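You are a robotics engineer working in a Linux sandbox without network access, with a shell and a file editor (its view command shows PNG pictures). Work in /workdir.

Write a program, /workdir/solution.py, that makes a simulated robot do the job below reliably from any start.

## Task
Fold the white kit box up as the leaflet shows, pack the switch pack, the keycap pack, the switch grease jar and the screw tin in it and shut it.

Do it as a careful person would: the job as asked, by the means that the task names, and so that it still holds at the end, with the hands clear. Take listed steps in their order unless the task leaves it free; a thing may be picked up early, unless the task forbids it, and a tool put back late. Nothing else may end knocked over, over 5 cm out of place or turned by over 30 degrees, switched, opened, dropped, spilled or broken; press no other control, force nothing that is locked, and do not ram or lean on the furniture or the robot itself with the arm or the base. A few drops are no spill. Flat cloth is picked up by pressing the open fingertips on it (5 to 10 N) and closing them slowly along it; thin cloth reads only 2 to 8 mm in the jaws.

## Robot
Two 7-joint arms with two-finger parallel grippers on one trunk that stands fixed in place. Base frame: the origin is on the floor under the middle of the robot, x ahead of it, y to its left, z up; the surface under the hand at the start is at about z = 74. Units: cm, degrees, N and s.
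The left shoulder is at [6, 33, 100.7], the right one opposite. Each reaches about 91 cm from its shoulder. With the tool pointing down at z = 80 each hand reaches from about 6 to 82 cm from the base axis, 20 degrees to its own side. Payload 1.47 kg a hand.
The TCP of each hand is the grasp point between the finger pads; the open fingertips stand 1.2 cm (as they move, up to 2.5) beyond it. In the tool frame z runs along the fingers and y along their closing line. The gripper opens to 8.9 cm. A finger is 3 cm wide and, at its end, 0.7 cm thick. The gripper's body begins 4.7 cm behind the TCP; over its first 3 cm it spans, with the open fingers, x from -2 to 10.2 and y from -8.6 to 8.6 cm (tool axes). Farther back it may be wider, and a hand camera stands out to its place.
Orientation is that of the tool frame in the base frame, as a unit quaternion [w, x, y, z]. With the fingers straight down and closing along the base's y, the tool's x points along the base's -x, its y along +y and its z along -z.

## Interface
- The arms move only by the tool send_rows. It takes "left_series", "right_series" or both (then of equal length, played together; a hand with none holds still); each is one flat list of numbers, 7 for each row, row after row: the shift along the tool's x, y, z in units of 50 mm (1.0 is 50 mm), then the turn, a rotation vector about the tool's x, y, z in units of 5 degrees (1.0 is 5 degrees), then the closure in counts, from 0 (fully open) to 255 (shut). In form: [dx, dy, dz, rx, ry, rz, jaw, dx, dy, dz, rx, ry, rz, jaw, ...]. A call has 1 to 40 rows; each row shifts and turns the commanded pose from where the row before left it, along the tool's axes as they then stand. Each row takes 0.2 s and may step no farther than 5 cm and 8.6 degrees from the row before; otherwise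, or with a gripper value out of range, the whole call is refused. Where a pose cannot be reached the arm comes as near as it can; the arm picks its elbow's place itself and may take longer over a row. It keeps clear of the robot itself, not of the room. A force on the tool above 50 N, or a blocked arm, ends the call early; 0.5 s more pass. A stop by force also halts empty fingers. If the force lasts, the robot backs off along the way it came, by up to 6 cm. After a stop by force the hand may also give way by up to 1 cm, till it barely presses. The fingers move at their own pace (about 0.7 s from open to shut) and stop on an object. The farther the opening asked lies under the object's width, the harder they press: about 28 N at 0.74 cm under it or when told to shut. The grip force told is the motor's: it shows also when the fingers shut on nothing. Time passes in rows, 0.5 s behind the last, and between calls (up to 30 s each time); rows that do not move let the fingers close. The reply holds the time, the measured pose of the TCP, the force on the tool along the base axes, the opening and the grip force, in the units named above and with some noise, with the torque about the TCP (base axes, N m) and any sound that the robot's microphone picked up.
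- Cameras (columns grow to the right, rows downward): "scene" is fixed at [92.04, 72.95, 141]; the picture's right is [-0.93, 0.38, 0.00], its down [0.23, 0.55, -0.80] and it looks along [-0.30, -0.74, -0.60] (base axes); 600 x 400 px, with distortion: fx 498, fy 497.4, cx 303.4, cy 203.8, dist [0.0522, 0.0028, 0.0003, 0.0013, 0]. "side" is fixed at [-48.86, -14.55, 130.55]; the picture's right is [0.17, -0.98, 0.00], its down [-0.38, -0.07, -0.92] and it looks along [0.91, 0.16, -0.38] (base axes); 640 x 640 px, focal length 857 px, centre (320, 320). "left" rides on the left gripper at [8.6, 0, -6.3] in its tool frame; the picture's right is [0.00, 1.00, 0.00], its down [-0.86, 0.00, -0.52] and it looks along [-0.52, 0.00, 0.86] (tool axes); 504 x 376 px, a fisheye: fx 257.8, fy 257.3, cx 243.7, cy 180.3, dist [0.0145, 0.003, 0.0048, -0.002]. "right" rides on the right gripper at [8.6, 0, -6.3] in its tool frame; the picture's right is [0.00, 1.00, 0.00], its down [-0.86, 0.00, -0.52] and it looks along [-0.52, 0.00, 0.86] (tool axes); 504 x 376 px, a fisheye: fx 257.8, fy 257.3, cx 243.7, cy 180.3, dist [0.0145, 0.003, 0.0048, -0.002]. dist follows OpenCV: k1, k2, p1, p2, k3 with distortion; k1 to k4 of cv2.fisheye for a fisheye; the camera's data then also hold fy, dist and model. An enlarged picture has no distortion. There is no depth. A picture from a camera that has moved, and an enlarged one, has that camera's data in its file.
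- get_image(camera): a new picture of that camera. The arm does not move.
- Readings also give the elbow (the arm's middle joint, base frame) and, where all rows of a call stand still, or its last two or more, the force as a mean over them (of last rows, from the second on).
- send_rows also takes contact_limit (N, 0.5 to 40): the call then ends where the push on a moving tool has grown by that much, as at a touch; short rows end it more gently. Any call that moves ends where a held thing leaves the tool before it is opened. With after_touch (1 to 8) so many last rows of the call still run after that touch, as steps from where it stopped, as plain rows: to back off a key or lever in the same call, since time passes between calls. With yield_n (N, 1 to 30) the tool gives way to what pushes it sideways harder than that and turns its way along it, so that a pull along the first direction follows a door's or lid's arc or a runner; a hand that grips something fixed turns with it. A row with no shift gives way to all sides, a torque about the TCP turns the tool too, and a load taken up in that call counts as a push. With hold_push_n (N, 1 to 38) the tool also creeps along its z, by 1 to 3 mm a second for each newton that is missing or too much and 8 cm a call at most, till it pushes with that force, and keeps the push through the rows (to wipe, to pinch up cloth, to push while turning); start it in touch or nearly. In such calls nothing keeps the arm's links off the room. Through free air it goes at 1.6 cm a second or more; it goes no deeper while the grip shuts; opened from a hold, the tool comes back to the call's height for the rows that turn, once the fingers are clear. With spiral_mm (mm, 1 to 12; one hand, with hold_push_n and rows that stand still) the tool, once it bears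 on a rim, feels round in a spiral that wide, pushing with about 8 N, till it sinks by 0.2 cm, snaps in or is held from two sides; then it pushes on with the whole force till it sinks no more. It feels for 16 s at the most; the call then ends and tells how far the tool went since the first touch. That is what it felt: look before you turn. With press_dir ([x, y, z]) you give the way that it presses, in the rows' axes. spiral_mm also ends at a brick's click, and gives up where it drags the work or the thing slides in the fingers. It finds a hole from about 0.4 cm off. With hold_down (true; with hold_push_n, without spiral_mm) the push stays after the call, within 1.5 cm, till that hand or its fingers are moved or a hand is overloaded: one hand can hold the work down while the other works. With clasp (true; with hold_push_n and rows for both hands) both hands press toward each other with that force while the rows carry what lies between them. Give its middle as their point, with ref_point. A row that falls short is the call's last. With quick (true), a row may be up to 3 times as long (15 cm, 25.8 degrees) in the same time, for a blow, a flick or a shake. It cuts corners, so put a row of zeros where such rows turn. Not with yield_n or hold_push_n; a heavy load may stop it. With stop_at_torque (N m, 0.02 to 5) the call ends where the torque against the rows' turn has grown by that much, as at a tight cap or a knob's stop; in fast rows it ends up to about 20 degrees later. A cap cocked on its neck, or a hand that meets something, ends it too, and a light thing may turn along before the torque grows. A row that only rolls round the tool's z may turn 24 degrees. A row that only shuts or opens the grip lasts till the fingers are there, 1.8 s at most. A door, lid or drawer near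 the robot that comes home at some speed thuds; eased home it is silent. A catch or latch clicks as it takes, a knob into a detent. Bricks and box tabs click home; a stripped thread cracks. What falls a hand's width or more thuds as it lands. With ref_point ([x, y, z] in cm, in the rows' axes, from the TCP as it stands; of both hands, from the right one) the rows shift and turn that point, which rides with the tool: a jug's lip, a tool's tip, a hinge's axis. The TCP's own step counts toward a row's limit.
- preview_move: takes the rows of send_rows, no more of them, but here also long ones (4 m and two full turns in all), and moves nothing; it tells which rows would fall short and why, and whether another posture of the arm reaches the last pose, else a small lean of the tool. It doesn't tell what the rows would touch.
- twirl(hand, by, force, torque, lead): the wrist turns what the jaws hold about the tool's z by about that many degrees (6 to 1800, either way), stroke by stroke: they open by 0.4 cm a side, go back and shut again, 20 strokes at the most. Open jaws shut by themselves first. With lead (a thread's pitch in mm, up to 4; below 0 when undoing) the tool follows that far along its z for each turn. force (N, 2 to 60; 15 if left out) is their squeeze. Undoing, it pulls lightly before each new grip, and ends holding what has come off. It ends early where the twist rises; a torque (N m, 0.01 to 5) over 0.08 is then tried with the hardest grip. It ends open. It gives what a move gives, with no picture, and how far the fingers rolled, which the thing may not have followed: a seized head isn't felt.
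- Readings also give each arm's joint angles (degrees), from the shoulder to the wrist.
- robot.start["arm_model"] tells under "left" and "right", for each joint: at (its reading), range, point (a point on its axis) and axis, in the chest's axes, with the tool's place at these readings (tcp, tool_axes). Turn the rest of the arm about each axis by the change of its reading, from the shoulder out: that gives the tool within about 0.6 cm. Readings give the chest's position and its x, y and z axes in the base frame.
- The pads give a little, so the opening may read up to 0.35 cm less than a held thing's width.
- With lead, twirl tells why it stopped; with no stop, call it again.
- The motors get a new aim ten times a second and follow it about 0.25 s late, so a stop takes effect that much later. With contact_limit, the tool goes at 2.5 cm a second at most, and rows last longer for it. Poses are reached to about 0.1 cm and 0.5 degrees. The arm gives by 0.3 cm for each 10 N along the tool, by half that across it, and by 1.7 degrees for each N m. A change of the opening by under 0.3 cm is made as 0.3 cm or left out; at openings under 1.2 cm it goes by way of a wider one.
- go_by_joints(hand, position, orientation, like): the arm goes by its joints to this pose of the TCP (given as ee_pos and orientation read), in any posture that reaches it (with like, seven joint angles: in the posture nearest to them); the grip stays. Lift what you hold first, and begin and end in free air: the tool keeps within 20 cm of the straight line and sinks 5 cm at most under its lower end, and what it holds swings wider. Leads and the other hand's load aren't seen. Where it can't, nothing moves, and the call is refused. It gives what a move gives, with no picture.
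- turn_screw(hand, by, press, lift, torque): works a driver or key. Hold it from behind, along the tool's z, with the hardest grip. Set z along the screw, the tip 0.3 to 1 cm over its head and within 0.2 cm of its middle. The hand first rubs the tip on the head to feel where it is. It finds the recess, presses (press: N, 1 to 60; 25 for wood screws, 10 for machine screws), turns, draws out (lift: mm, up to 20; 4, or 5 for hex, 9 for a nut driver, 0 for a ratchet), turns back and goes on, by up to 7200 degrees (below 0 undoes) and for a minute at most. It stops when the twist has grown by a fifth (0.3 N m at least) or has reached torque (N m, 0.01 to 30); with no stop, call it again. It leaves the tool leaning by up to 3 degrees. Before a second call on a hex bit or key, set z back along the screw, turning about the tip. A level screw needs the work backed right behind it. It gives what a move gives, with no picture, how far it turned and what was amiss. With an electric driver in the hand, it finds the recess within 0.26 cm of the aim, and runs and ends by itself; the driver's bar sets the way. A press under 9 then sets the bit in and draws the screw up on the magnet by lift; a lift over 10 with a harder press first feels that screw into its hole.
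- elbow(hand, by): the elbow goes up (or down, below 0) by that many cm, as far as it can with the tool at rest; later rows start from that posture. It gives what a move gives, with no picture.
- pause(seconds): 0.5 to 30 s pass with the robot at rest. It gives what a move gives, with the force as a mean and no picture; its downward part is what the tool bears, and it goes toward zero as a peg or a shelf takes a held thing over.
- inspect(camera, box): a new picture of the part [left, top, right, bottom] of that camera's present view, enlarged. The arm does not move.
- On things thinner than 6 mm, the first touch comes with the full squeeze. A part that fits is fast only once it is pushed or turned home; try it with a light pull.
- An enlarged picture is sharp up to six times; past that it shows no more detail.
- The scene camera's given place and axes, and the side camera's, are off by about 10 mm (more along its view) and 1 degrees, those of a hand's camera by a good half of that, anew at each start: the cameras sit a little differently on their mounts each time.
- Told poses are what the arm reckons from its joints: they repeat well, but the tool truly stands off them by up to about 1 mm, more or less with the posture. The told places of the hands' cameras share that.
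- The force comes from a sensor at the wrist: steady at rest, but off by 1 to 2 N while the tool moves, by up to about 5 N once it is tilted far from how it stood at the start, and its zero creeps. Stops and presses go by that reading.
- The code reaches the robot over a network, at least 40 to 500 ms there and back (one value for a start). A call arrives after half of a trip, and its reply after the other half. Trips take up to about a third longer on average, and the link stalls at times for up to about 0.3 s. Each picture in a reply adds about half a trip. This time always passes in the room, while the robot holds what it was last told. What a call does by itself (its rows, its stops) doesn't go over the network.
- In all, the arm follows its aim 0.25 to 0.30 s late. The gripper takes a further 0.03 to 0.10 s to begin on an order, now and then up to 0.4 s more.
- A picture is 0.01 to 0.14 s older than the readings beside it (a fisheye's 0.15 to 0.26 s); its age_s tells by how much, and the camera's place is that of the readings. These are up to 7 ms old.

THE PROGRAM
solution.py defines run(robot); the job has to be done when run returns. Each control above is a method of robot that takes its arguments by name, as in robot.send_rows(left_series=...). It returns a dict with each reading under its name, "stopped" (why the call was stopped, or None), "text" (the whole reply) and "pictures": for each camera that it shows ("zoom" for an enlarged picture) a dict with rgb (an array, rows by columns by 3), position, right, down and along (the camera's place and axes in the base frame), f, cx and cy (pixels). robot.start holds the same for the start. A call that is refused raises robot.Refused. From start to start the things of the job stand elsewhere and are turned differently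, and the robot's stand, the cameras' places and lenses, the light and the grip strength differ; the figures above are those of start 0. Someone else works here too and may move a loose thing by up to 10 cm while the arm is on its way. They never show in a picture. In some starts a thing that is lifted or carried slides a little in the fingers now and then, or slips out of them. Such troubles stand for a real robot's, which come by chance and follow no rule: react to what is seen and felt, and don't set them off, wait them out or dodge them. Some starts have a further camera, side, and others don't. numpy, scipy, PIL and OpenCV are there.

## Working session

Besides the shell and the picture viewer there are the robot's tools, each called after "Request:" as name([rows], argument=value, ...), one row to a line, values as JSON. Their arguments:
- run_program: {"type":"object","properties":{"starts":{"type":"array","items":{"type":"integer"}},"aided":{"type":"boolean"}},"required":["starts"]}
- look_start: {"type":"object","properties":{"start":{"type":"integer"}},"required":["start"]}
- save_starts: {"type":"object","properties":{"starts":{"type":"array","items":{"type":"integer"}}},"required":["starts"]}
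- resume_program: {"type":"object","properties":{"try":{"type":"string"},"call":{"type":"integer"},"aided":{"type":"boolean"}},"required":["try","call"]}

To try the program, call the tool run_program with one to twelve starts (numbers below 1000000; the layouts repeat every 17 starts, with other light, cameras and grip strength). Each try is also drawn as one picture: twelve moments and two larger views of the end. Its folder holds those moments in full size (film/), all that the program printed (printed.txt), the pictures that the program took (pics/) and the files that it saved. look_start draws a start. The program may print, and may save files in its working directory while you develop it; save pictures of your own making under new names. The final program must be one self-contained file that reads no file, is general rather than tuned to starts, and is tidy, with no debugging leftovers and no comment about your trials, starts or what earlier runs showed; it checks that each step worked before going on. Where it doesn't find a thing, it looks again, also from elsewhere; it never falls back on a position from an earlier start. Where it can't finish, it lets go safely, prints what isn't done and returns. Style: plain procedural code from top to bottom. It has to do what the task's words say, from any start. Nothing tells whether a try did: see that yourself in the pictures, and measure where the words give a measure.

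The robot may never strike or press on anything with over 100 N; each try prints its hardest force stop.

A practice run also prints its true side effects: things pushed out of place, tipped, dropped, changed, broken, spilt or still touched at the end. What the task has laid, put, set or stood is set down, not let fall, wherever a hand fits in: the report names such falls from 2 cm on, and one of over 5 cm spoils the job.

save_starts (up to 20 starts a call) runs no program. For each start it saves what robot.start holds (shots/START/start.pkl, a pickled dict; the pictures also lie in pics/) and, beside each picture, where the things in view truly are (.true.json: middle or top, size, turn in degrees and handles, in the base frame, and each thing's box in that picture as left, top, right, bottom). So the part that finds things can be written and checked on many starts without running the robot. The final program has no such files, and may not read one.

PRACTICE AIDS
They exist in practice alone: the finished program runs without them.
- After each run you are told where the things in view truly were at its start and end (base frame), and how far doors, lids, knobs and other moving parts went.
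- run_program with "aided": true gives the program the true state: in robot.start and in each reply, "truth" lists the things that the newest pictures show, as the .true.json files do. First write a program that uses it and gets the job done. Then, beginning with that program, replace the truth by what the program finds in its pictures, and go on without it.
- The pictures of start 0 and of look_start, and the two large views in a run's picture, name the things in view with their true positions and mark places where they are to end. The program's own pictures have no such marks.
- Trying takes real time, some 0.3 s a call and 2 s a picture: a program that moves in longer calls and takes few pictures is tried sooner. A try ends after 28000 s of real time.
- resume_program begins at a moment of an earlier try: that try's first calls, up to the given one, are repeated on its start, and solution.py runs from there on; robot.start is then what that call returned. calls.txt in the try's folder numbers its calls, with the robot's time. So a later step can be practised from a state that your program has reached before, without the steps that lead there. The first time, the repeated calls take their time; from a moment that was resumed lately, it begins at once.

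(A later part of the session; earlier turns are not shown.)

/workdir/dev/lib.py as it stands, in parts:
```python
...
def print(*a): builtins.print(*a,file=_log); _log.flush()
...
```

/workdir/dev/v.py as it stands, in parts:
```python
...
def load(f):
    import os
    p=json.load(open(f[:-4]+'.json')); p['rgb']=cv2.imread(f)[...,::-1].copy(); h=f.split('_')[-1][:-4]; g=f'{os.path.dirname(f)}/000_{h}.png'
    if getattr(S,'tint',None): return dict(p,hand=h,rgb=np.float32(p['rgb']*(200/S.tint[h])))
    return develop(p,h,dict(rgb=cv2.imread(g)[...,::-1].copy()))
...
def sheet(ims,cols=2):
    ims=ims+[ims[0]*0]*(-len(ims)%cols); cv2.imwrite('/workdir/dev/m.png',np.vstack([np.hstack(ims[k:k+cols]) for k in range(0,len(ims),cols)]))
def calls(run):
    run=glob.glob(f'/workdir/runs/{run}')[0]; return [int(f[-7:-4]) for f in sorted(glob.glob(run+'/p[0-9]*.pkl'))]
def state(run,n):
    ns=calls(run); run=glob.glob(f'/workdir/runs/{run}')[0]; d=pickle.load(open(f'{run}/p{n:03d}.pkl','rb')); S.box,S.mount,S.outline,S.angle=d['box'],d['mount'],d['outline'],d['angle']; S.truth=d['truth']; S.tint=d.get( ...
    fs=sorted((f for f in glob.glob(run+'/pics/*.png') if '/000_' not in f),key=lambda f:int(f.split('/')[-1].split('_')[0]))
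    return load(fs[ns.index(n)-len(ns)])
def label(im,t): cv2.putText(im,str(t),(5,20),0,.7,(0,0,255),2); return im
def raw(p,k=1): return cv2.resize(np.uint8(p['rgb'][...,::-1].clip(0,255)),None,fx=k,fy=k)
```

```bash
cd /workdir; cat src/4_fold.py src/6_shut.py
```

```text
# ---------------------------------------------------------------------------------- folding

SIDE = np.array([10.15, 0, CARD / 2])
WING = np.array([9.71, 17.7, CARD / 2])
BACK = np.array([0, 6.15, CARD / 2])


def panel(hinge, out, length, half, moment, most, rest, slack):
    """A panel: the middle of its hinge, the way it points, its length and half the width of its free edge,
    the moment (N cm) that bends it, how far it is bent, the angle at which it is to rest and how much less will do."""
    return SimpleNamespace(**locals())


MIRROR = np.array([-1, 1, 1])
PANELS = {"right side": panel(SIDE, U, 4.85, 5, 16, 142, 72, 8),
          "left side": panel(SIDE * MIRROR, -U, 4.85, 5, 16, 142, 72, 8),
          "right wing": panel(WING, U, 3.69, 1.7, 14, 162, 83, 2),
          "left wing": panel(WING * MIRROR, -U, 3.69, 1.7, 14, 160, 83, 2),
          "flap": panel(np.array([0, 22.27, CARD / 2]), V, 3.93, 7, 24, 130, 70, 6)}


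def free_edge(name, degrees):
    """Points along a panel's free edge, when it is folded up by degrees."""
    part = PANELS[name]
    length = part.length + (0.3 if "wing" in name else 0)
    along = np.linspace(-part.half, part.half, 15)[:, None] * np.cross(part.out, UP)
    return part.hinge + length * spoke(part.out, degrees) + along


def blade(hand, part, out, up, load=(0, 0, 0)):
    """The pose with the inner edge of the shut fingertips at out and up from the foot of a panel's hinge."""
    point = (*(part.hinge + part.out * out)[:2], up)
    return loaded(hand, pose(point, -UP, part.out, (-FINGER, 0, TIP)), load)


def prise(hand, part, extra):
    """Presses the fingers against a flat panel's edge and lifts it by friction; tells whether it came."""
    out, length = part.out, part.length
    lift = part.moment / length
    push = 5.5 + 1.4 * lift + extra

    def at():
        point = tip(hand, (-FINGER, 0, TIP))
        return (point - part.hinge) @ out, point[2]

    travel(hand, blade(hand, part, length + 0.45, 0.9), 19)
    if not touch(hand, 0.9, 3):
        return False
    move(hand, [blade(hand, part, length + 0.45, at()[1] - 0.03, 3 * UP)] * 2)
    floor = at()[1]
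    move(hand, [blade(hand, part, length - 0.05, floor, 3 * out + 3 * UP)]
         + [blade(hand, part, length - 0.1, floor, push * out + 3 * UP)] * 2, step=0.2)
    edge, radius = at()[0], length - 0.1
    move(hand, [blade(hand, part, edge + radius * (cos(a) - 1) + 0.1 * sin(a),
                      floor + radius * sin(a) + 0.1 * (1 - cos(a)),
                      push * spoke(out, a) + lift * min(1, a / 15) * spoke(out, a - 90))
                for a in (0, 2, 4, 6, 8, 10, 13, *range(16, 53, 4))], step=0.5)
    came = force(hand) @ spoke(out, 52) > 3
    move(hand, [blade(hand, part, edge - length * (1 - cos(52)) + 1.1, length * sin(52) - 0.3),
                blade(hand, part, edge + 0.7, length * sin(22))], step=1)
    return came


def overbend(hand, part):
    """Sweeps a panel that already stands off the table far over, and lets it spring back."""
    out, length, most = part.out, part.length, part.most
    drop = length * sin(22) - 0.4
    lowest = length * sin(62) - drop

    def over(a):
        radius = min(length - 0.9, lowest + (a - 90) / 40)
        return blade(hand, part, radius * cos(a) + 0.15 * sin(a), 0.15 + radius * sin(a) - 0.15 * cos(a),
                     spoke(out, a - 90) * part.moment / radius)

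    move(hand, [blade(hand, part, length + 0.9, 0.4)], step=1.5)
    move(hand, [blade(hand, part, length * cos(a) + 0.15 * sin(a), length * sin(a) - drop,
                      out * 1.6 * part.moment / length) for a in range(22, 63, 5)]
         + [over(a) for a in span(90, most, 5)] + [over(most)], step=0.6)
    move(hand, [over(a) for a in span(most, 95, 10)] + [blade(hand, part, length * cos(75) + 1, lowest)], step=1.5)


def crease(hand, name, tries):
    """Folds a panel up; tells whether it rests at its angle."""
    part = PANELS[name]
    jaws(hand, 0)
    if name not in S.outline:
        travel(hand, blade(hand, part, part.length + 0.9, 7), 19)
    if name not in S.outline or prise(hand, part, tries):
        S.outline.pop(name, None)
        overbend(hand, part)
    position, axes = S.aim[hand]
    move(hand, [(np.r_[position[:2], TABLE_Z + 10], axes), blade(hand, part, tries % 2 * 2, 12)])
    S.angle[name] = fold_angle(photograph(hand), lambda a: free_edge(name, a), range(121))
    if S.angle[name] > 55:
        part.most = min(172, part.most + 1.6 * (part.rest - S.angle[name]))
    elif S.angle[name] > 15:
        S.outline.pop(name, None)
    return S.angle[name] >= part.rest - part.slack


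def fold_ear(hand, name, tries, first=0, most=134, least=55):
    """Sweeps an ear inward from first to most degrees; tells whether it rests at more than least."""
    side, end = name.split()[0] + " side", 1 if "back" in name else -1
    part = PANELS[side]
    out, hinge = part.out, part.hinge + 5.83 * end * V
    camera = U if hand == "right" else -U
    along = in_reach(hand, hinge + 3.5 * out + 5 * end * V + UP, leaning(out, 0 if first else 8), camera)

    def push(a, clear=0.0):
        ear, face = end * V * cos(a) - out * sin(a), out * cos(a) + end * V * sin(a)
        corner = out * np.interp(a, [65, 90, 115], [1.2, 0, -1.4]) + end * V
        return pose(hinge + 4 * ear + (CARD / 2 + clear) * face + corner + (1.2 if first else 0.7) * UP, along, camera)

    def top_edge(a):
        flat = hinge + 4.63 * out + np.linspace(1, 3.4, 15)[:, None] * end * V
        return swung(swung(flat, hinge, end * V, a), part.hinge, out, S.angle[side])

    most += 2 * tries
    travel(hand, push(first, 2.2))
    move(hand, [push(a) for a in span(first, most, 7)] + [push(most)] * 2, step=0.8)
    move(hand, [push(a) for a in span(most, 65, 10)], step=1.5)
    shift(hand, 11 * UP, step=3)
    picture = photograph(hand)
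    S.angle[side] = fold_angle(picture, lambda a: free_edge(side, a), range(55, 100)) or S.angle[side]
    return fold_angle(picture, top_edge, range(0, 121, 2)) > least


def roll_front_wall():
    """Rolls the front strip up over the ears and down inside, ending in a pinch; tells whether the strip came."""
    root = np.array([-2, -6.16, CARD / 2])

    def finger(point, lean, aside, short=0.0, width=0.0, load=(0, 0, 0)):
        at = (0, width / 2 + aside, tip_length(width) - short)
        return loaded("left", (*pose(point, leaning(-V, lean), -U, at), width), load)

    def on_strip(wall, inner, distance):
        top = inner - np.interp(inner - wall, [0, 20, 65, 180], [0, 10, 13, 90])
        return (root + 4.78 * spoke(-V, wall) + 0.69 * spoke(-V, top) + distance * spoke(-V, inner)
                + CARD / 2 * spoke(-V, inner - 90))

    def lean(a):
        return np.interp(a, [100, 140, 170, 200], [17, -8, -8, 0])

    def at_edge(a, length, load=(0, 0, 0)):
        return finger(root + length * spoke(-V, a) + CARD / 2 * spoke(-V, a - 90), lean(a), 0.65,
                      np.interp(a, [5, 30], [0.45, 0.8]), load=load)

    travel("left", at_edge(0, 10.9))
    move("left", [at_edge(0, 9.6)], step=0.15, contact_limit=2.5)
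    length = 10.05 - (S.aim["left"][0] - at_edge(0, 10.05)[0]) @ turn(UP, S.box[2]) @ V
    poses = [at_edge(a, np.interp(a, [15, 50], [length, 10.05]),
                     np.interp(a, [15, 35], [4.5, 2]) * spoke(-V, a) + 2.5 * min(1, a / 10) * spoke(-V, a - 90))
             for a in (0, 0, 2, 4, 7, 10, 13, 16, *range(20, 51, 5))]
    move("left", poses[:2]); move("left", poses[2:8]); move("left", poses[8:]); poses = []  # DEV
    for a in range(65, 181, 5):
        load = (np.interp(a, [60, 100, 130], [2.5, 1.5, 0]) * spoke(-V, a - 90)
                + np.interp(a, [60, 100, 120, 180], [1, 5, 8, 6.5]) * UP)
        poses.append(finger(on_strip(min(80, a - 19), a, np.interp(a, [60, 80], [3.8, 3.6])), lean(a),
                            np.interp(a, [100, 180], [0.6, 0.3]), np.interp(a, [100, 180], [0.2, 0]), load=load))
    move("left", poses + poses[-1:] * 2, step=1)
    if force("left")[2] < 2.5:
        return False
    move("left", [finger(on_strip(80, 180, 3.6 - 0.3 * width / 4.6), lean(180), 0.3, 0, width, 6.5 * UP)
                  for width in [*np.linspace(0.9, 4.6, 9), 4.6, 4.6]], step=1)
    for angles in (range(185, 201, 5), range(205, 216, 5), range(220, 241, 5), range(245, 261, 5)):
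        poses = []
        for a in angles:
            wall, aside = np.interp(a, [195, 225], [80, 90]), np.interp(a, [180, 200], [0.3, 0])
            point = on_strip(wall, a, 3.6)
            outside = root[1] - 4.78 * cos(wall) - np.interp(a, [190, 205], [0.55, 0.15])
            poses.append(finger(point, lean(a), aside, 0, min(4.6, point[1] - outside - aside),
                                np.interp(a, [180, 230, 260], [6.5, 4, 0]) * UP))
        move("left", poses, step=1)
    move("left", [finger(np.array([-2, -5.82, 1.4]), 0, 0)] * 4)
    return True


def lock_front_wall():
    """Rocks the pinched wall till it has closed up, then pushes its tabs home; tells whether both clicked."""
    height = tip("left")[2]

    def pinch(rock, newtons):
        goal = pose((-2, -6.31, height), leaning(U, rock), -U, (0, -opening("left") / 2, TIP))
        return loaded("left", goal, newtons * UP)

    S.give["left"] = give("left")
    move("left", [pinch(0, 0)] * 2)
    for rock in (8, -8) * 7:
        if opening("left") > 1:
            move("left", [pinch(rock, -2)] * 2, degrees=4)
    move("left", [pinch(0, 0)] * 2)
    for newtons in (15, 28, 36, 42, 46, 50):
        if S.clicks < 2 and 0.8 < opening("left") < 1.1 and force("left")[2] < 43:
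            move("left", [pinch(0, newtons)] * 3)
    move("left", [pinch(0, 0)] * 2)
    return S.clicks >= 2


def fold_front_wall(hand, name, tries):
    """Tells whether the double wall stands with both tabs in their slots."""
    S.clicks = 0
    locked = roll_front_wall() and (lock_front_wall() or lock_front_wall())
    withdraw(hand)
    jaws(hand, 0)
    if locked:
        S.outline["front"] = border([(0, -6.31), (10.35, -6.31), (10.35, 5.9)], WALL)
        S.angle["right side"] = S.angle["left side"] = 89
    return locked


def raise_lid(hand, name, tries):
    """Creases the back wall by swinging the lid up by its right wing; tells whether it rests half open."""
    wing = S.angle["right wing"]
    tilt = turn(V, 90 - wing)

    def grip(angle, back=0.0):
        lid = turn(U, angle + np.interp(angle, [46, 95], [0, -20]))
        along = lid @ tilt @ leaning(V, 28)
        point = BACK + 4.75 * spoke(V, angle) + lid @ ((9.71, 6.32, 0) + 1.35 * spoke(U, wing))
        return pose(point - along * back, along, lid @ tilt @ V)

    def flap_edge(a):
        return swung(free_edge("flap", S.angle["flap"]), BACK, V, a)

    start = S.angle.get(name, 0)
    jaws(hand, 3)
    travel(hand, grip(start, 5))
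    move(hand, [grip(start)], step=1.5)
    jaws(hand, 0)
    move(hand, [grip(a) for a in [*span(start, 95, 4), 95, 95, *span(91, 46, 4), 46]], step=1.2, holding=True)
    jaws(hand, 3)
    position, axes = S.aim[hand]
    move(hand, [(position - 6 * axes[:, 2], axes)])
    jaws(hand, 0)
    S.angle[name] = fold_angle(look(hand, *S.lookout[hand]), flap_edge, range(71))
    return S.angle[name] > 25


def on_base(side):
    """The hold on the base's right (side 1) or left (side -1) half: spot, fingers' direction, camera, newtons."""
    return np.array([4.5 * side, 0, CARD]), leaning((side, 0.4 * side, 0), 15), side * U, 28


def on_lid(u, v, newtons):
    return np.array([u, v, CARD]), leaning(-V, 35), -U, newtons


def set_out():
    """Finds the blank and the place at the table's edge where it is to be folded."""
    S.tint = {hand: tint(S.robot.start["pictures"][hand]) for hand in S.aim}
    S.outline, S.angle = blank_outline(), {}
    S.lookout = {"right": (np.array([20, 19, 17]), (1, 0.5, 0))}
    jaws("right", 0)
    survey_table(discover_box())
    S.work = work_place()


def fold_right_side():
    home = S.aim["left"]
    while_held(on_base(-1), (crease, "right", "right side"))
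    travel("left", home)
    bring_box()


def fold_left_side_and_ears():
    calibrate_left()
    S.lookout["left"] = (np.array([-14, -4, 17]), (-1, -1, 0))
    while_held(on_base(1), (crease, "left", "left side"), (fold_ear, "left", "left front ear"),
               (fold_ear, "left", "left back ear"))
    while_held(on_base(-1), (fold_ear, "right", "right back ear"))


def fold_front():
    bring_box()
    while_held((np.array([0, 4, CARD]), leaning(V, 30), V, 30), (fold_ear, "left", "right front ear"),
               (fold_front_wall, "left", "front wall"))


def press_left_ear():
    while_held(on_base(1), (fold_ear, "left", "left back ear", 60, 170, 80))


def fold_wings_and_flap():
    while_held(on_lid(-3, 17.5, 30), (crease, "right", "right wing"))
    while_held(on_lid(5, 17.5, 30), (crease, "right", "left wing"))
    while_held(on_lid(0, 15.5, 34), (crease, "right", "flap"))


def fold_back_wall():
    while_held(on_base(-1), (fold_ear, "right", "right back ear", 60, 170, 80), (raise_lid, "right", "back wall"))


# ---------------------------------------------------------------------------------- shutting

def ridge(wall, lid):
    """The fold between lid and flap, with the back wall and the lid at these angles to the table."""
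    return BACK + 4.5 * U + 4.83 * spoke(V, wall) + 11.29 * spoke(V, lid)


def behind_lid(wall, lid, lean, width, back=3.0):
    """The pose with the jaws astride the ridge and the rear finger on the lid, that far back from it."""
    along = leaning(V, lean)
    way = along if lid < 90 - lean else -spoke(V, lid)
    point = ridge(wall, lid) + CARD / 2 * spoke(V, lid - 90) + back * way
    return (*pose(point, along, U, (0, -width / 2, tip_length(width))), width)


def astride(wall, lid, flap):
    """The same, with the front finger holding the flap bent to an angle."""
    _, across, up = -3 * spoke(V, lid) - 2.6 * spoke(V, lid + flap) + CARD / 2 * (
        spoke(V, lid - 90) - spoke(V, lid + flap - 90))
    return behind_lid(wall, lid, -np.degrees(np.arctan2(up, across)), np.hypot(across, up))


def swing_lid_shut():
    """Swings the lid over, steers its flap in behind the front wall and presses it down."""
    start = S.angle["back wall"] - 3
    jaws("right", OPEN)
    position, axes, _ = behind_lid(start, start, 25, OPEN, 1.5)
    travel("right", (position + turn(UP, S.box[2]) @ V * 1.5, axes), 19)
    swing = [(a, a, 25, 1.5) for a in span(start, 61, 4)] + [
        (66, 68, 24, 1.7), (73, 77, 22, 1.9), (81, 87, 20, 2.2), (87, 96, 20, 2.5), (90, 105, 20, 2.8),
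        (90, 115, 20, 3), (90, 125, 20, 3), (90, 135, 20, 3), (90, 135, 20, 3)]
    tuck = ((90, 135, 72), (90, 135, 72), (88, 140, 78), (86, 145, 83), (84, 149, 87), (82, 153, 90),
            (82, 153, 90), (80, 157, 93), (79, 160, 95), (79, 163, 95), (79, 163, 95))
    for poses in ([behind_lid(wall, lid, lean, OPEN, back) for wall, lid, lean, back in swing],
                  [behind_lid(90, 135, 20, width) for width in span(OPEN, 4.8, 0.6)],
                  [astride(*angles) for angles in tuck],
                  [behind_lid(82, 165, -15, 4.2), behind_lid(84, 167, 0, 4.5), behind_lid(86, 170, 10, 4.5)]):
        move("right", poses, step=1, degrees=4)
    move("right", [behind_lid(88, a, 10, 4.5) for a in range(172, 186, 2)], step=0.4, contact_limit=10)
    lift_off("right", 8)


def shut_lid():
    hold("left", np.array([-7, -5.75, WALL]), leaning((-0.6, -1, 0), 30), -V, 18, (-FINGER, 0, TIP))
    swing_lid_shut()
    let_go("left")
```

```bash
cd /workdir; cat /tmp/d.py; echo ------; cat dev/trace.py; echo ------; cat dev/build.sh; echo -----; cat dev/resume.sh; echo -----; cat dev/lg.sh; echo -----; cat dev/v.py; echo ----; cat dev/ed.py
```

```text
_fit=fit_box
def fit_box(pictures,hand=None):
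    if S.clicks<2 or 'flap' in S.outline: return _fit(pictures,hand)
    b=S.box; r=_fit(pictures,hand); say('tray fit',r.round().tolist(),S.box-b); S.box=b; return r*0+20
def tour():
    for h,p,c in (('left',(-14,-4,17),(-1,-1,0)),('left',(-6,0,17),-V),('left',(-2,0,17),-U),('left',(-14,-4,17),(-1,-1,0)),('right',(17,0,17),U),('right',(6,0,20),U),('right',(20,19,17),(1,.5,0))): look(h,np.array(p),c)
STEPS=['set_out','fold_right_side','fold_left_side_and_ears','fold_front','press_left_ear','fold_wings_and_flap','fold_back_wall','tour','shut_lid','tour']
TRACE=dict(hold=0,crease=0,prise=2,overbend=0,fold_ear=0,roll_front_wall=2,lock_front_wall=2,raise_lid=2,bring_box=0,calibrate_left=0,discover_box=0,swing_lid_shut=2,unfold_arm=0)
------


# ---- dev tracing
import time as _time, traceback as _tb, json as _json, pickle as _pickle
_log=open('log.txt','w'); _T={}; _D=[0]; _t0=_time.time(); _N=dict(calls=0,pics=0)
np.set_printoptions(precision=2,suppress=True,linewidth=200)
def say(*a): print('  '*_D[0]+' '.join(str(x) for x in a),file=_log); _log.flush()
def _short(n): return ''.join(w[0] for w in n[14:].split())
def _angles(): return ' '.join(f"{_short(n)}={t['now']:.0f}" for n,t in _T.items() if 'now' in t and abs(t['now'])>.5)
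def _boxerr():
    b=_T.get('white kit box')
    if not b: return ''
    d=local([*b['centre'][:2],74],S.box); return f"err({d[0]:.2f},{d[1]:.2f},{(b['yaw']-S.box[2]+180)%360-180:.1f})"
class _Robot:
    def __init__(s,r): s.r=r; s.start=r.start; s.Refused=r.Refused; s.note(r.start)
    def note(s,r):
        for t in r.get('truth') or []: _T[t['name']]=t
    def __getattr__(s,n):
        def f(**k):
            r=getattr(s.r,n)(**k); s.note(r); _N['calls']+=1
            if n=='get_image':
                _N['pics']+=1; _pickle.dump(dict(box=S.box,mount=S.mount,truth=dict(_T),outline=getattr(S,'outline',None),angle=getattr(S,'angle',None),tint=S.tint),open(f"p{_N['calls']:03d}.pkl",'wb'))
            ex=[l for l in r['text'].split('\n') if l and not l.startswith(('time_s','left_','right_','chest','left joints','right joints','stops so far')) and 'as much as was asked' not in l and 'hardest press of' not in l] if n!='get_image' else []
            if ex: say('>>',_N['calls'],[e[:260] for e in ex])
            if n=='send_rows' and _V:
                h='left' if 'left_series' in k else 'right'; S.reply=r
                say('.',_N['calls'],h[0],len(k[h+'_series'])//7,'tip',tip(h),'F',force(h),'w',opening(h),_angles() if _V>1 else '')
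            return r
        return f
_V=0
def _trace(name,verbose=None):
    f=globals()[name]
    def g(*a,**k):
        global _V
        v=_V
        if verbose is not None: _V=verbose
        tag=name+' '+' '.join(str(x) for x in a if isinstance(x,(str,int)))
        if verbose is not None: say('{',tag,'call',_N['calls'],'t',S.reply['time_s'])
        _D[0]+=1
        try: r=f(*a,**k)
        finally: _D[0]-=1; _V=v
        if name=='fit_box': say('fit',_N['calls'],r.round().astype(int).tolist(),S.box,_boxerr())
        elif name=='fold_angle': say('angle',_N['calls'],r,'|',_angles())
        elif name=='bear_down': say('bear',a[0],'tip',tip(a[0]),'F',force(a[0]),'q',S.reply[a[0]+'_joint angles'])
        else: say('}',tag,'->',r if isinstance(r,(bool,np.bool_,str,np.ndarray,tuple)) else '','call',_N['calls'],'t',S.reply['time_s'],_angles() if verbose is not None else '')
        return r
    globals()[name]=g
for _n in ('fit_box','fold_angle','bear_down','work_place','search_box'): _trace(_n)
for _n,_v in TRACE.items(): _trace(_n,_v)
def run(robot):
    import base64
    r=_Robot(robot); first=0
    try:
        if 'STATE' in globals():
            d=_pickle.loads(base64.b64decode(STATE)); first=d.pop('step'); _T.update(d.pop('truth')); vars(S).update(d); S.robot,S.reply=r,robot.start; _N['calls']=S.__dict__.pop('calls')
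        else: wake(r)
        for k,name in list(enumerate(STEPS))[first:]:
            if k>first:
                S.reply=r.pause(seconds=.5)
                _pickle.dump(dict({a:b for a,b in vars(S).items() if a not in('robot','reply')},step=k,truth=_T,calls=_N['calls']),open(f'state{k}.pkl','wb'))
            say('=== STEP',k,name,'call',_N['calls'],'t',S.reply['time_s'])
            exec(name+'()' if name.isidentifier() else name,globals())
    except Exception: say(_tb.format_exc()[-700:])
    say('END',_N,'t',S.reply['time_s'],'real',round(_time.time()-_t0),_angles())
------
#!/bin/bash
# usage: build.sh [extra.py]  -> solution.py with tracing
cd /workdir; cat src/[0-9]_*.py $1 dev/trace.py > solution.py; python3 -c "import ast;ast.parse(open('solution.py').read())"; python3 -m pyflakes solution.py 2>/dev/null | head
-----
#!/bin/bash
# usage: resume.sh extra.py rundir step
cd /workdir; python3 - "$@" <<'P'
import sys,base64,pickle,glob
f=glob.glob(f'runs/{sys.argv[2]}/state{sys.argv[3]}.pkl')[0]; b=open(f,'rb').read()
open('/tmp/extra.py','w').write(open(sys.argv[1]).read()+f'\nSTATE={base64.b64encode(b)!r}\n'); print('resume',f,'call',pickle.loads(b)['calls'])
P
dev/build.sh /tmp/extra.py
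-----
#!/bin/bash
# lg.sh run from to
awk -v a="$2" -v b="$3" '/^=== STEP/{k=$3} k>=a && k<=b' /workdir/runs/$1/log.txt | grep -v "search_box\|^{ \|^  { \|\^\^\|~~" | cut -c1-${4:-170}
-----
import sys,json,glob,pickle,time; sys.path.insert(0,'/workdir/dev')
for f in sorted(glob.glob('/workdir/src/[0-9]_*.py')): exec(open(f).read())
np.set_printoptions(precision=2,suppress=True,linewidth=200)
def develop(p,h,first=None): return dict(p,hand=h,rgb=np.float32(p['rgb']*(200/tint(first or p))))
def load(f):
    import os
    p=json.load(open(f[:-4]+'.json')); p['rgb']=cv2.imread(f)[...,::-1].copy(); h=f.split('_')[-1][:-4]; g=f'{os.path.dirname(f)}/000_{h}.png'
    if getattr(S,'tint',None): return dict(p,hand=h,rgb=np.float32(p['rgb']*(200/S.tint[h])))
    return develop(p,h,dict(rgb=cv2.imread(g)[...,::-1].copy()))
def reset():
    S.mount={'left':np.zeros(6),'right':np.zeros(6)}; S.outline=blank_outline(); S.box=np.zeros(3)
def draw(p):
    im=cv2.resize(np.uint8(p['rgb'][...,::-1].clip(0,255)),None,fx=1.5,fy=1.5)
    rays,pts,ns=sightings(p,.4); m=misses(p,rays,pts,ns)
    def px(d):
        r=np.hypot(d[:,0],d[:,1]); a=np.arctan2(r,d[:,2]); s=a*np.polyval([*p['dist'][::-1],1],a*a)/r
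        return (np.c_[p['cx']+p['f']*d[:,0]*s,p['cy']+p['fy']*d[:,1]*s]+.5)*1.5
    o=np.vstack(list(S.outline.values())); pos,ax=eye(p)
    for q in px((placed(o[:,:3],S.box)-pos)@ax): cv2.circle(im,tuple(int(x) for x in q),1,(255,0,0),-1)
    for q,e in zip(px(rays),m): cv2.circle(im,tuple(int(x) for x in q),2,(0,255,0) if abs(e)<.15 else (0,0,255),-1)
    return im
def sheet(ims,cols=2):
    ims=ims+[ims[0]*0]*(-len(ims)%cols); cv2.imwrite('/workdir/dev/m.png',np.vstack([np.hstack(ims[k:k+cols]) for k in range(0,len(ims),cols)]))
def calls(run):
    run=glob.glob(f'/workdir/runs/{run}')[0]; return [int(f[-7:-4]) for f in sorted(glob.glob(run+'/p[0-9]*.pkl'))]
def state(run,n):
    ns=calls(run); run=glob.glob(f'/workdir/runs/{run}')[0]; d=pickle.load(open(f'{run}/p{n:03d}.pkl','rb')); S.box,S.mount,S.outline,S.angle=d['box'],d['mount'],d['outline'],d['angle']; S.truth=d['truth']; S.tint=d.get('tint')
    fs=sorted((f for f in glob.glob(run+'/pics/*.png') if '/000_' not in f),key=lambda f:int(f.split('/')[-1].split('_')[0]))
    return load(fs[ns.index(n)-len(ns)])
def label(im,t): cv2.putText(im,str(t),(5,20),0,.7,(0,0,255),2); return im
def raw(p,k=1): return cv2.resize(np.uint8(p['rgb'][...,::-1].clip(0,255)),None,fx=k,fy=k)
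----
def sub(f,a,b,n=1):
    f='/workdir/src/'+[x for x in __import__('os').listdir('/workdir/src') if x.startswith(str(f))][0]
    s=open(f).read(); assert s.count(a)>=1,(f,a); open(f,'w').write(s.replace(a,b) if n==0 else s.replace(a,b,n))
def swap(f,a,b,new):
    f='/workdir/src/'+[x for x in __import__('os').listdir('/workdir/src') if x.startswith(str(f))][0]
    s=open(f).read(); i=s.index(a); j=s.index(b,i+1) if b else len(s); open(f,'w').write(s[:i]+new+s[j:])
```

```bash
cd /workdir; cat > /tmp/a.py <<'E'
exec(open('/workdir/dev/v.py').read())
r='057_start1'
print(calls(r))
ns=[n for n in calls(r) if 421<=n<=451]
sheet([label(raw(state(r,n)),n) for n in ns],3)
E
python3 /tmp/a.py; dev/lg.sh 057_start1 4 10 200 | grep -v "^ *\. " | head -120
```

```text
[3, 6, 10, 14, 18, 24, 37, 44, 57, 62, 65, 68, 70, 72, 76, 82, 95, 102, 109, 116, 118, 123, 129, 134, 137, 139, 141, 147, 153, 209, 211, 216, 259, 261, 267, 277, 284, 286, 292, 304, 309, 313, 318, 331, 336, 340, 346, 359, 365, 368, 373, 380, 393, 396, 399, 405, 419, 424, 429, 433, 437, 442, 445, 450, 453, 455, 461, 477, 481, 486, 490, 495, 498, 503]
=== STEP 4 press_left_ear call 255 t 446.4
  fit 261 [[24, 5], [31, 41]] [  48.82  -12.86 -134.2 ] err(-0.10,0.02,-0.8)
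  bear right tip [ 4.52 -0.05  0.6 ] F [-2.25  0.88 26.7 ] q [145.0, -17.8, -129.4, 147.2, -9.5, 11.8, 157.0]
  fit 267 [[31, 48]] [  48.9   -12.88 -134.25] err(-0.06,-0.05,-0.7)
} hold right 28 ->  call 267 t 464.6 rfe=90 rs=89 fw=90 wt=81 rbe=71 iw=98 lfe=90 ls=89 lbe=72
  >> 268 ['left hand out of reach, approached as far as the arm can: row 6 (row 6: joint 1 at its end (1 is at the shoulder); short by 1.9 cm and 5.0 degrees)']
  >> 269 ['left hand out of reach, approached as far as the arm can: row 1 (row 1: joint 1 at its end (1 is at the shoulder); short by 2.0 cm and 0.0 degrees)']
  } unfold_arm left ->  call 270 t 471.0 rfe=90 rs=89 fw=90 wt=81 rbe=71 iw=98 lfe=90 ls=89 lbe=72
  angle 277 89 | rfe=90 rs=89 fw=90 wt=81 rbe=71 iw=98 lfe=90 ls=89 lbe=89
  angle 277 90 | rfe=90 rs=89 fw=90 wt=81 rbe=71 iw=98 lfe=90 ls=89 lbe=89
} fold_ear left left back ear 0 60 170 80 -> True call 277 t 485.1 rfe=90 rs=89 fw=90 wt=81 rbe=71 iw=98 lfe=90 ls=89 lbe=89
=== STEP 5 fold_wings_and_flap call 281 t 491.2
  fit 286 [[25, 24], [31, 41]] [  48.72  -12.8  -134.2 ] err(-0.12,0.13,-0.8)
  bear left tip [-3.02 17.5   0.37] F [-0.54  1.85 21.4 ] q [43.3, 60.8, 0.9, 74.8, -2.6, 7.1, 91.7]
  fit 292 [[27, 33]] [  48.55  -12.78 -133.97] err(-0.23,0.26,-1.0)
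} hold left 30 ->  call 292 t 508.3 rfe=90 rs=89 fw=90 wt=81 rbe=71 iw=98 lfe=90 ls=89 lbe=89
  } prise right 0 -> True call 298 t 522.9 rfe=90 rs=89 fw=90 wt=81 rbe=71 iw=98 rlw=24 lfe=90 ls=89 lbe=89
  } overbend right ->  call 301 t 533.6 rfe=90 rs=89 fw=90 wt=81 rbe=71 iw=98 rlw=86 lfe=90 ls=89 lbe=89
  angle 304 85 | rfe=90 rs=89 fw=90 wt=81 rbe=71 iw=98 rlw=86 lfe=90 ls=89 lbe=89
} crease right right wing 0 -> True call 304 t 535.8 rfe=90 rs=89 fw=90 wt=81 rbe=71 iw=98 rlw=86 lfe=90 ls=89 lbe=89
  fit 313 [[16, 7], [31, 41]] [  48.75  -12.8  -134.13] err(-0.10,0.10,-0.9)
  bear left tip [ 5.11 17.49  0.41] F [ 0.04  2.55 21.3 ] q [53.4, 61.9, -4.7, 72.8, -4.3, 8.4, 102.2]
  fit 318 [[25, 28]] [  48.49  -12.78 -133.61] err(-0.27,0.31,-1.4)
} hold left 30 ->  call 318 t 558.2 rfe=90 rs=89 fw=90 wt=81 rbe=71 iw=98 rlw=86 lfe=90 ls=89 lbe=89
  } prise right 0 -> True call 325 t 577.4 rfe=90 rs=89 fw=90 wt=81 rbe=71 iw=98 rlw=86 lfe=90 ls=89 lbe=89 llw=19
  } overbend right ->  call 328 t 587.3 rfe=90 rs=89 fw=90 wt=81 rbe=71 iw=98 rlw=86 lfe=90 ls=89 lbe=89 llw=85
  angle 331 88 | rfe=90 rs=89 fw=90 wt=81 rbe=71 iw=98 rlw=86 lfe=90 ls=89 lbe=89 llw=85
} crease right left wing 0 -> True call 331 t 589.5 rfe=90 rs=89 fw=90 wt=81 rbe=71 iw=98 rlw=86 lfe=90 ls=89 lbe=89 llw=85
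  fit 340 [[15, 5], [19, 40]] [  48.79  -12.81 -134.24] err(-0.08,0.08,-0.8)
  bear left tip [ 0.   15.44  0.41] F [-0.6   2.48 22.8 ] q [48.7, 57.1, -2.6, 82.4, 1.8, 3.0, 91.9]
  fit 346 [[15, 23]] [  48.55  -12.77 -133.98] err(-0.23,0.28,-1.0)
} hold left 34 ->  call 346 t 616.8 rfe=90 rs=89 fw=90 wt=81 rbe=71 iw=98 rlw=86 lfe=90 ls=89 lbe=89 llw=85
  } prise right 0 -> True call 353 t 634.1 rfe=90 rs=89 fw=90 wt=81 rbe=71 iw=98 rlw=86 lfe=90 ls=89 lbe=89 llw=85 lf=32
  } overbend right ->  call 356 t 642.4 rfe=90 rs=89 fw=90 wt=81 rbe=71 iw=98 rlw=86 lfe=90 ls=89 lbe=89 llw=85 lf=72
  angle 359 73 | rfe=90 rs=89 fw=90 wt=81 rbe=71 iw=98 rlw=86 lfe=90 ls=89 lbe=89 llw=85 lf=72
} crease right flap 0 -> True call 359 t 645.4 rfe=90 rs=89 fw=90 wt=81 rbe=71 iw=98 rlw=86 lfe=90 ls=89 lbe=89 llw=85 lf=72
=== STEP 6 fold_back_wall call 363 t 652.7
    tray fit [[8.0, 0.0], [17.0, 27.0]] [-0.05 -0.01 -0.17]
  fit 368 [[20, 20], [20, 20]] [  48.79  -12.81 -134.24] err(-0.09,-0.06,-0.8)
  bear left tip [-4.45  0.11  0.52] F [-0.18  2.05 23.6 ] q [37.2, 40.5, 2.1, 95.5, 19.7, 39.5, 68.7]
    tray fit [[9.0, 0.0]] [-0.02 -0.02  0.44]
  fit 373 [[20, 20]] [  48.79  -12.81 -134.24] err(-0.09,-0.06,-0.8)
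} hold left 28 ->  call 373 t 669.4 rfe=90 rs=89 fw=90 wt=81 rbe=71 iw=98 rlw=86 lfe=90 ls=89 lbe=89 llw=85 lf=72
  angle 380 88 | rfe=90 rs=89 fw=90 wt=81 rbe=89 iw=98 rlw=86 lfe=90 ls=89 lbe=89 llw=85 lf=72
  angle 380 92 | rfe=90 rs=89 fw=90 wt=81 rbe=89 iw=98 rlw=86 lfe=90 ls=89 lbe=89 llw=85 lf=72
} fold_ear right right back ear 0 60 170 80 -> True call 380 t 683.4 rfe=90 rs=89 fw=90 wt=81 rbe=89 iw=98 rlw=86 lfe=90 ls=89 lbe=89 llw=85 lf=72
  angle 393 0 | rfe=90 rs=89 fw=90 wt=81 rbe=89 iw=98 bw=34 rlw=85 lfe=90 ls=89 lbe=89 llw=85 lf=72
} raise_lid right back wall 0 -> False call 393 t 709.8 rfe=90 rs=89 fw=90 wt=81 rbe=89 iw=98 bw=34 rlw=85 lfe=90 ls=89 lbe=89 llw=85 lf=72
    tray fit [[9.0, 0.0], [17.0, 27.0]] [-0.1   0.1  -0.54]
  fit 399 [[20, 20], [20, 20]] [  48.79  -12.81 -134.24] err(-0.16,-0.13,-0.8)
  bear left tip [-4.55  0.06  0.54] F [ 0.52  1.62 24.  ] q [35.4, 40.8, 3.9, 95.0, 18.6, 40.3, 69.1]
    tray fit [[9.0, 0.0]] [-0.06 -0.07  0.79]
  fit 405 [[20, 20]] [  48.79  -12.81 -134.24] err(-0.16,-0.13,-0.8)
} hold left 28 ->  call 405 t 727.8 rfe=90 rs=89 fw=90 wt=81 rbe=89 iw=98 bw=34 rlw=85 lfe=90 ls=89 lbe=89 llw=85 lf=72
  angle 419 35 | rfe=90 rs=89 fw=90 wt=81 rbe=89 iw=98 bw=34 rlw=84 lfe=90 l=-1 ls=89 lbe=89 llw=85 lf=73
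} raise_lid right back wall 1 -> True call 419 t 754.2 rfe=90 rs=89 fw=90 wt=81 rbe=89 iw=98 bw=34 rlw=84 lfe=90 l=-1 ls=89 lbe=89 llw=85 lf=73
=== STEP 7 tour call 421 t 757.0
=== STEP 8 shut_lid call 451 t 822.9
    tray fit [[10.0, 0.0], [17.0, 27.0]] [-0.08  0.19 -0.63]
  fit 455 [[20, 20], [20, 20]] [  48.79  -12.81 -134.24] err(-0.23,-0.20,-0.8)
  bear left tip [-6.82 -7.15  4.62] F [-0.2   0.64 15.4 ] q [37.5, 20.0, 1.3, 126.2, 66.8, 18.6, 116.1]
    tray fit [[9.0, 0.0]] [0.03 0.04 1.96]
  fit 461 [[20, 20]] [  48.79  -12.81 -134.24] err(-0.23,-0.20,-0.8)
} hold left 18 ->  call 461 t 834.4 rfe=90 rs=89 fw=90 wt=81 rbe=89 iw=98 bw=34 rlw=84 lfe=90 l=-1 ls=89 lbe=89 llw=85 lf=73
} swing_lid_shut  ->  call 470 t 861.4 rfe=90 rs=90 fw=90 wt=81 rbe=89 iw=98 bw=34 rlw=88 lfe=90 l=92 ls=90 lbe=89 llw=88 lf=88
=== STEP 9 tour call 474 t 867.6
END {'calls': 503, 'pics': 74} t 932.3 real 1249 rfe=90 rs=90 fw=90 wt=81 rbe=89 iw=98 bw=87 rlw=88 lfe=90 l=92 ls=90 lbe=89 llw=88 lf=88
```

View /workdir/dev/m.png

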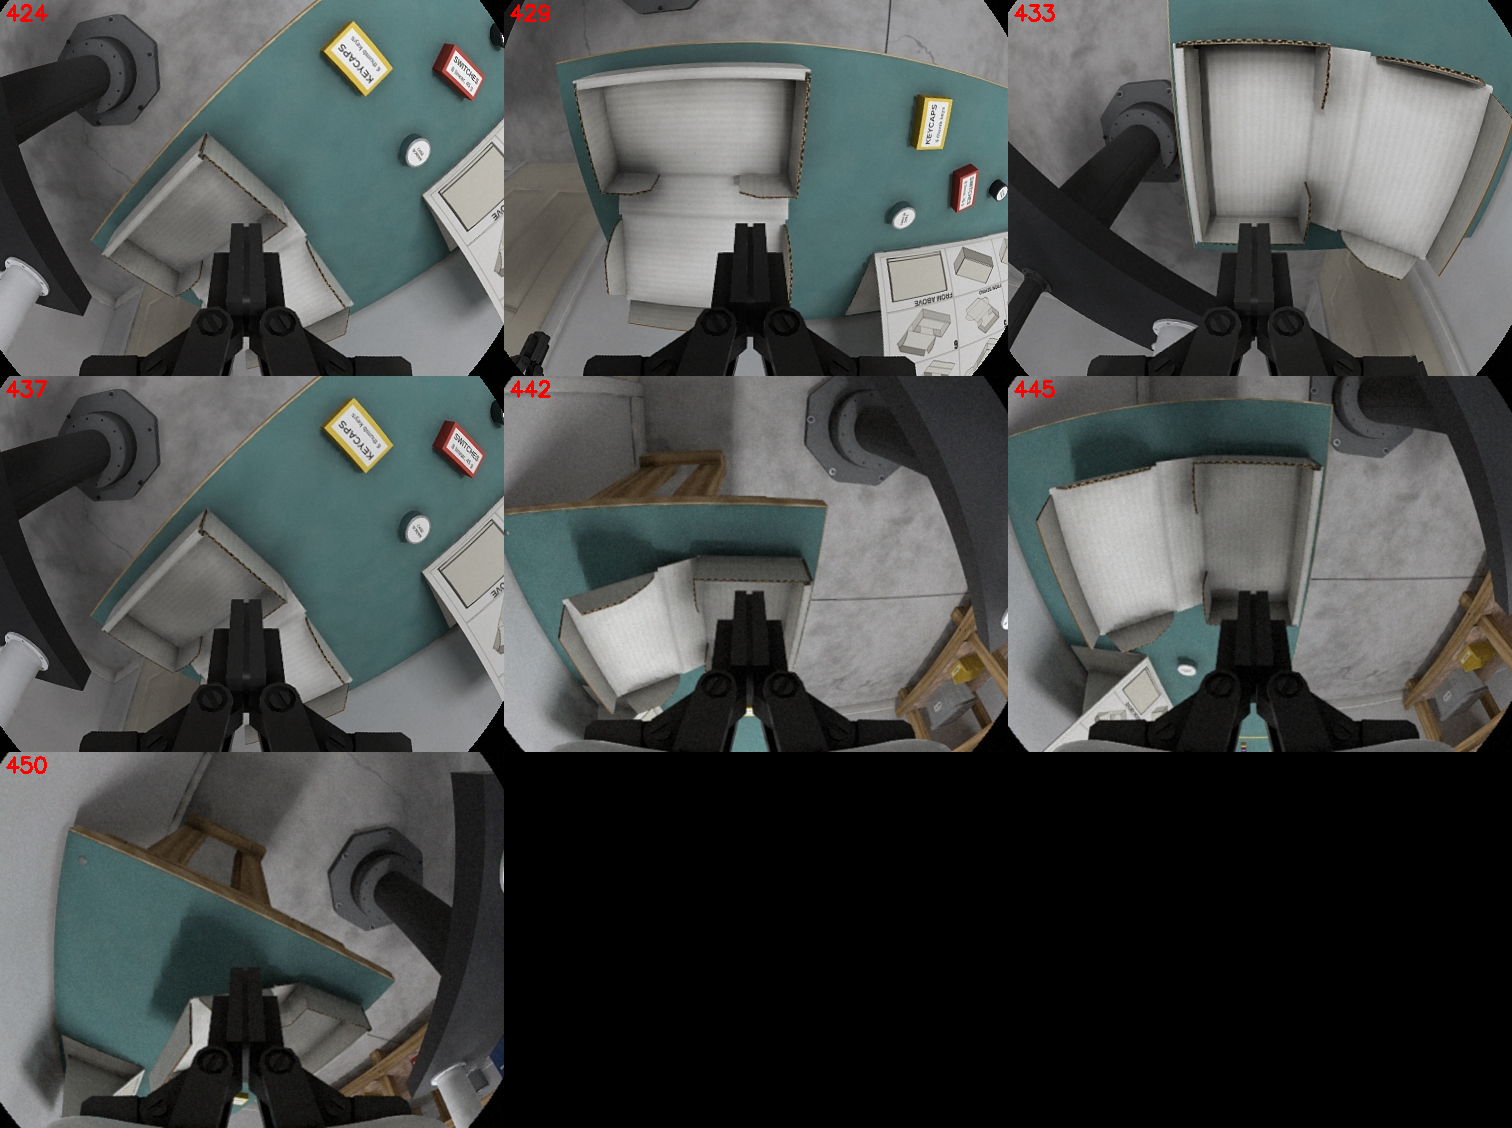

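```bash
cd /workdir; for r in 055_start1 055_start13 055_start4 055_start6 057_start1 057_start13; do echo $r; grep "bear " runs/$r/log.txt | sed 's/ F .* q / q /' | cut -c1-120; done; python3 - <<'E'
import pickle
d=pickle.load(open('shots/1/start.pkl','rb'))
for h in ('left','right'): print(h,d['arm_model'][h]['range'])
E
cat > /tmp/a.py <<'E'
exec(open('/workdir/dev/v.py').read())
r='057_start1'
ns=[n for n in calls(r) if 474<=n<=503]
sheet([label(raw(state(r,n)),n) for n in ns+[453,461]],3)
E
python3 /tmp/a.py
```

```text
055_start1
  bear left tip [-4.48  0.01  0.56] q [56.6, 62.3, -39.0, 66.2, 55.1, 64.7, 53.6]
  bear right tip [ 4.43 -0.01  0.63] q [42.4, 12.1, -17.7, 143.7, 48.6, 18.3, 115.3]
  bear left tip [-4.56  0.17  0.59] q [67.5, 47.7, -37.6, 92.9, 54.6, 53.6, 48.9]
  bear right tip [0.01 4.04 0.97] q [30.6, 35.7, -23.6, 105.1, 41.4, 67.5, 27.9]
  bear right tip [-0.01  4.01  0.96] q [28.9, 35.2, -21.7, 105.4, 40.6, 66.8, 28.0]
055_start13
  bear left tip [-4.6  -0.02  0.74] q [83.4, 35.3, -31.3, 114.9, 46.0, 23.6, 118.4]
  bear right tip [4.42 0.06 0.65] q [13.5, 0.4, 8.8, 157.8, 45.1, 17.7, 101.2]
  bear left tip [-4.43  0.08  0.71] q [98.3, 51.3, -60.0, 109.0, 74.9, 54.8, 57.8]
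  bear right tip [0.03 4.11 1.  ] q [8.4, 24.4, 3.4, 120.1, 21.7, 59.1, 27.8]
  bear right tip [0.05 4.02 1.  ] q [6.7, 24.6, 5.0, 120.0, 21.2, 59.2, 28.1]
055_start4
  bear left tip [-4.55 -0.06  0.61] q [7.6, 41.0, 35.8, 105.8, -13.5, 35.8, 87.2]
  bear right tip [ 4.5  -0.05  0.58] q [124.2, -85.7, -93.6, 149.8, -101.8, 72.6, -114.0]
  bear left tip [-4.45 -0.04  0.58] q [1.7, 30.6, 37.0, 121.6, -5.9, 32.3, 69.4]
  bear right tip [0.05 4.   0.9 ] q [138.8, -39.1, -118.2, 134.3, -8.4, 32.7, 82.4]
  bear right tip [-0.04  4.09  0.9 ] q [139.7, -37.4, -119.0, 134.8, -5.4, 31.7, 79.9]
055_start6
  bear left tip [-4.44 -0.12  0.56] q [67.3, 34.9, -29.4, 109.3, 45.8, 45.5, 42.2]
057_start1
  bear left tip [-4.57  0.09  0.55] q [56.4, 61.7, -38.1, 67.0, 54.5, 64.0, 53.8]
  bear right tip [ 4.6  -0.03  0.6 ] q [89.6, 28.9, -66.4, 140.6, 73.5, 37.3, 99.5]
  bear left tip [-4.56  0.2   0.55] q [66.2, 47.0, -35.2, 92.8, 52.4, 52.0, 50.6]
  bear right tip [0.07 4.02 0.95] q [135.0, -61.9, -113.9, 106.0, -32.7, 63.3, 77.2]
  bear right tip [-0.05  3.92  0.98] q [135.3, -61.6, -114.3, 105.7, -32.0, 63.3, 76.6]
  bear right tip [ 4.52 -0.05  0.6 ] q [145.0, -17.8, -129.4, 147.2, -9.5, 11.8, 157.0]
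  bear left tip [-3.02 17.5   0.37] q [43.3, 60.8, 0.9, 74.8, -2.6, 7.1, 91.7]
  bear left tip [ 5.11 17.49  0.41] q [53.4, 61.9, -4.7, 72.8, -4.3, 8.4, 102.2]
  bear left tip [ 0.   15.44  0.41] q [48.7, 57.1, -2.6, 82.4, 1.8, 3.0, 91.9]
  bear left tip [-4.45  0.11  0.52] q [37.2, 40.5, 2.1, 95.5, 19.7, 39.5, 68.7]
  bear left tip [-4.55  0.06  0.54] q [35.4, 40.8, 3.9, 95.0, 18.6, 40.3, 69.1]
  bear left tip [-6.82 -7.15  4.62] q [37.5, 20.0, 1.3, 126.2, 66.8, 18.6, 116.1]
057_start13
  bear left tip [-4.58  0.09  0.72] q [83.5, 35.4, -31.1, 115.0, 45.8, 22.9, 119.4]
  bear right tip [4.62 0.1  0.61] q [63.4, -1.0, -41.5, 159.3, 43.3, 17.6, 103.7]
  bear left tip [-4.57  0.06  0.67] q [97.9, 49.5, -58.2, 109.8, 73.5, 52.7, 57.5]
  bear right tip [0.05 3.88 0.98] q [54.8, 33.4, -47.2, 119.6, 46.0, 71.5, 10.9]
left [[-175.0, 175.0], [-116.0, 118.0], [-175.0, 175.0], [-3.0, 181.0], [-175.0, 175.0], [-95.0, 178.0], [-175.0, 175.0]]
right [[-175.0, 175.0], [-116.0, 118.0], [-175.0, 175.0], [-3.0, 181.0], [-175.0, 175.0], [-95.0, 178.0], [-175.0, 175.0]]
```

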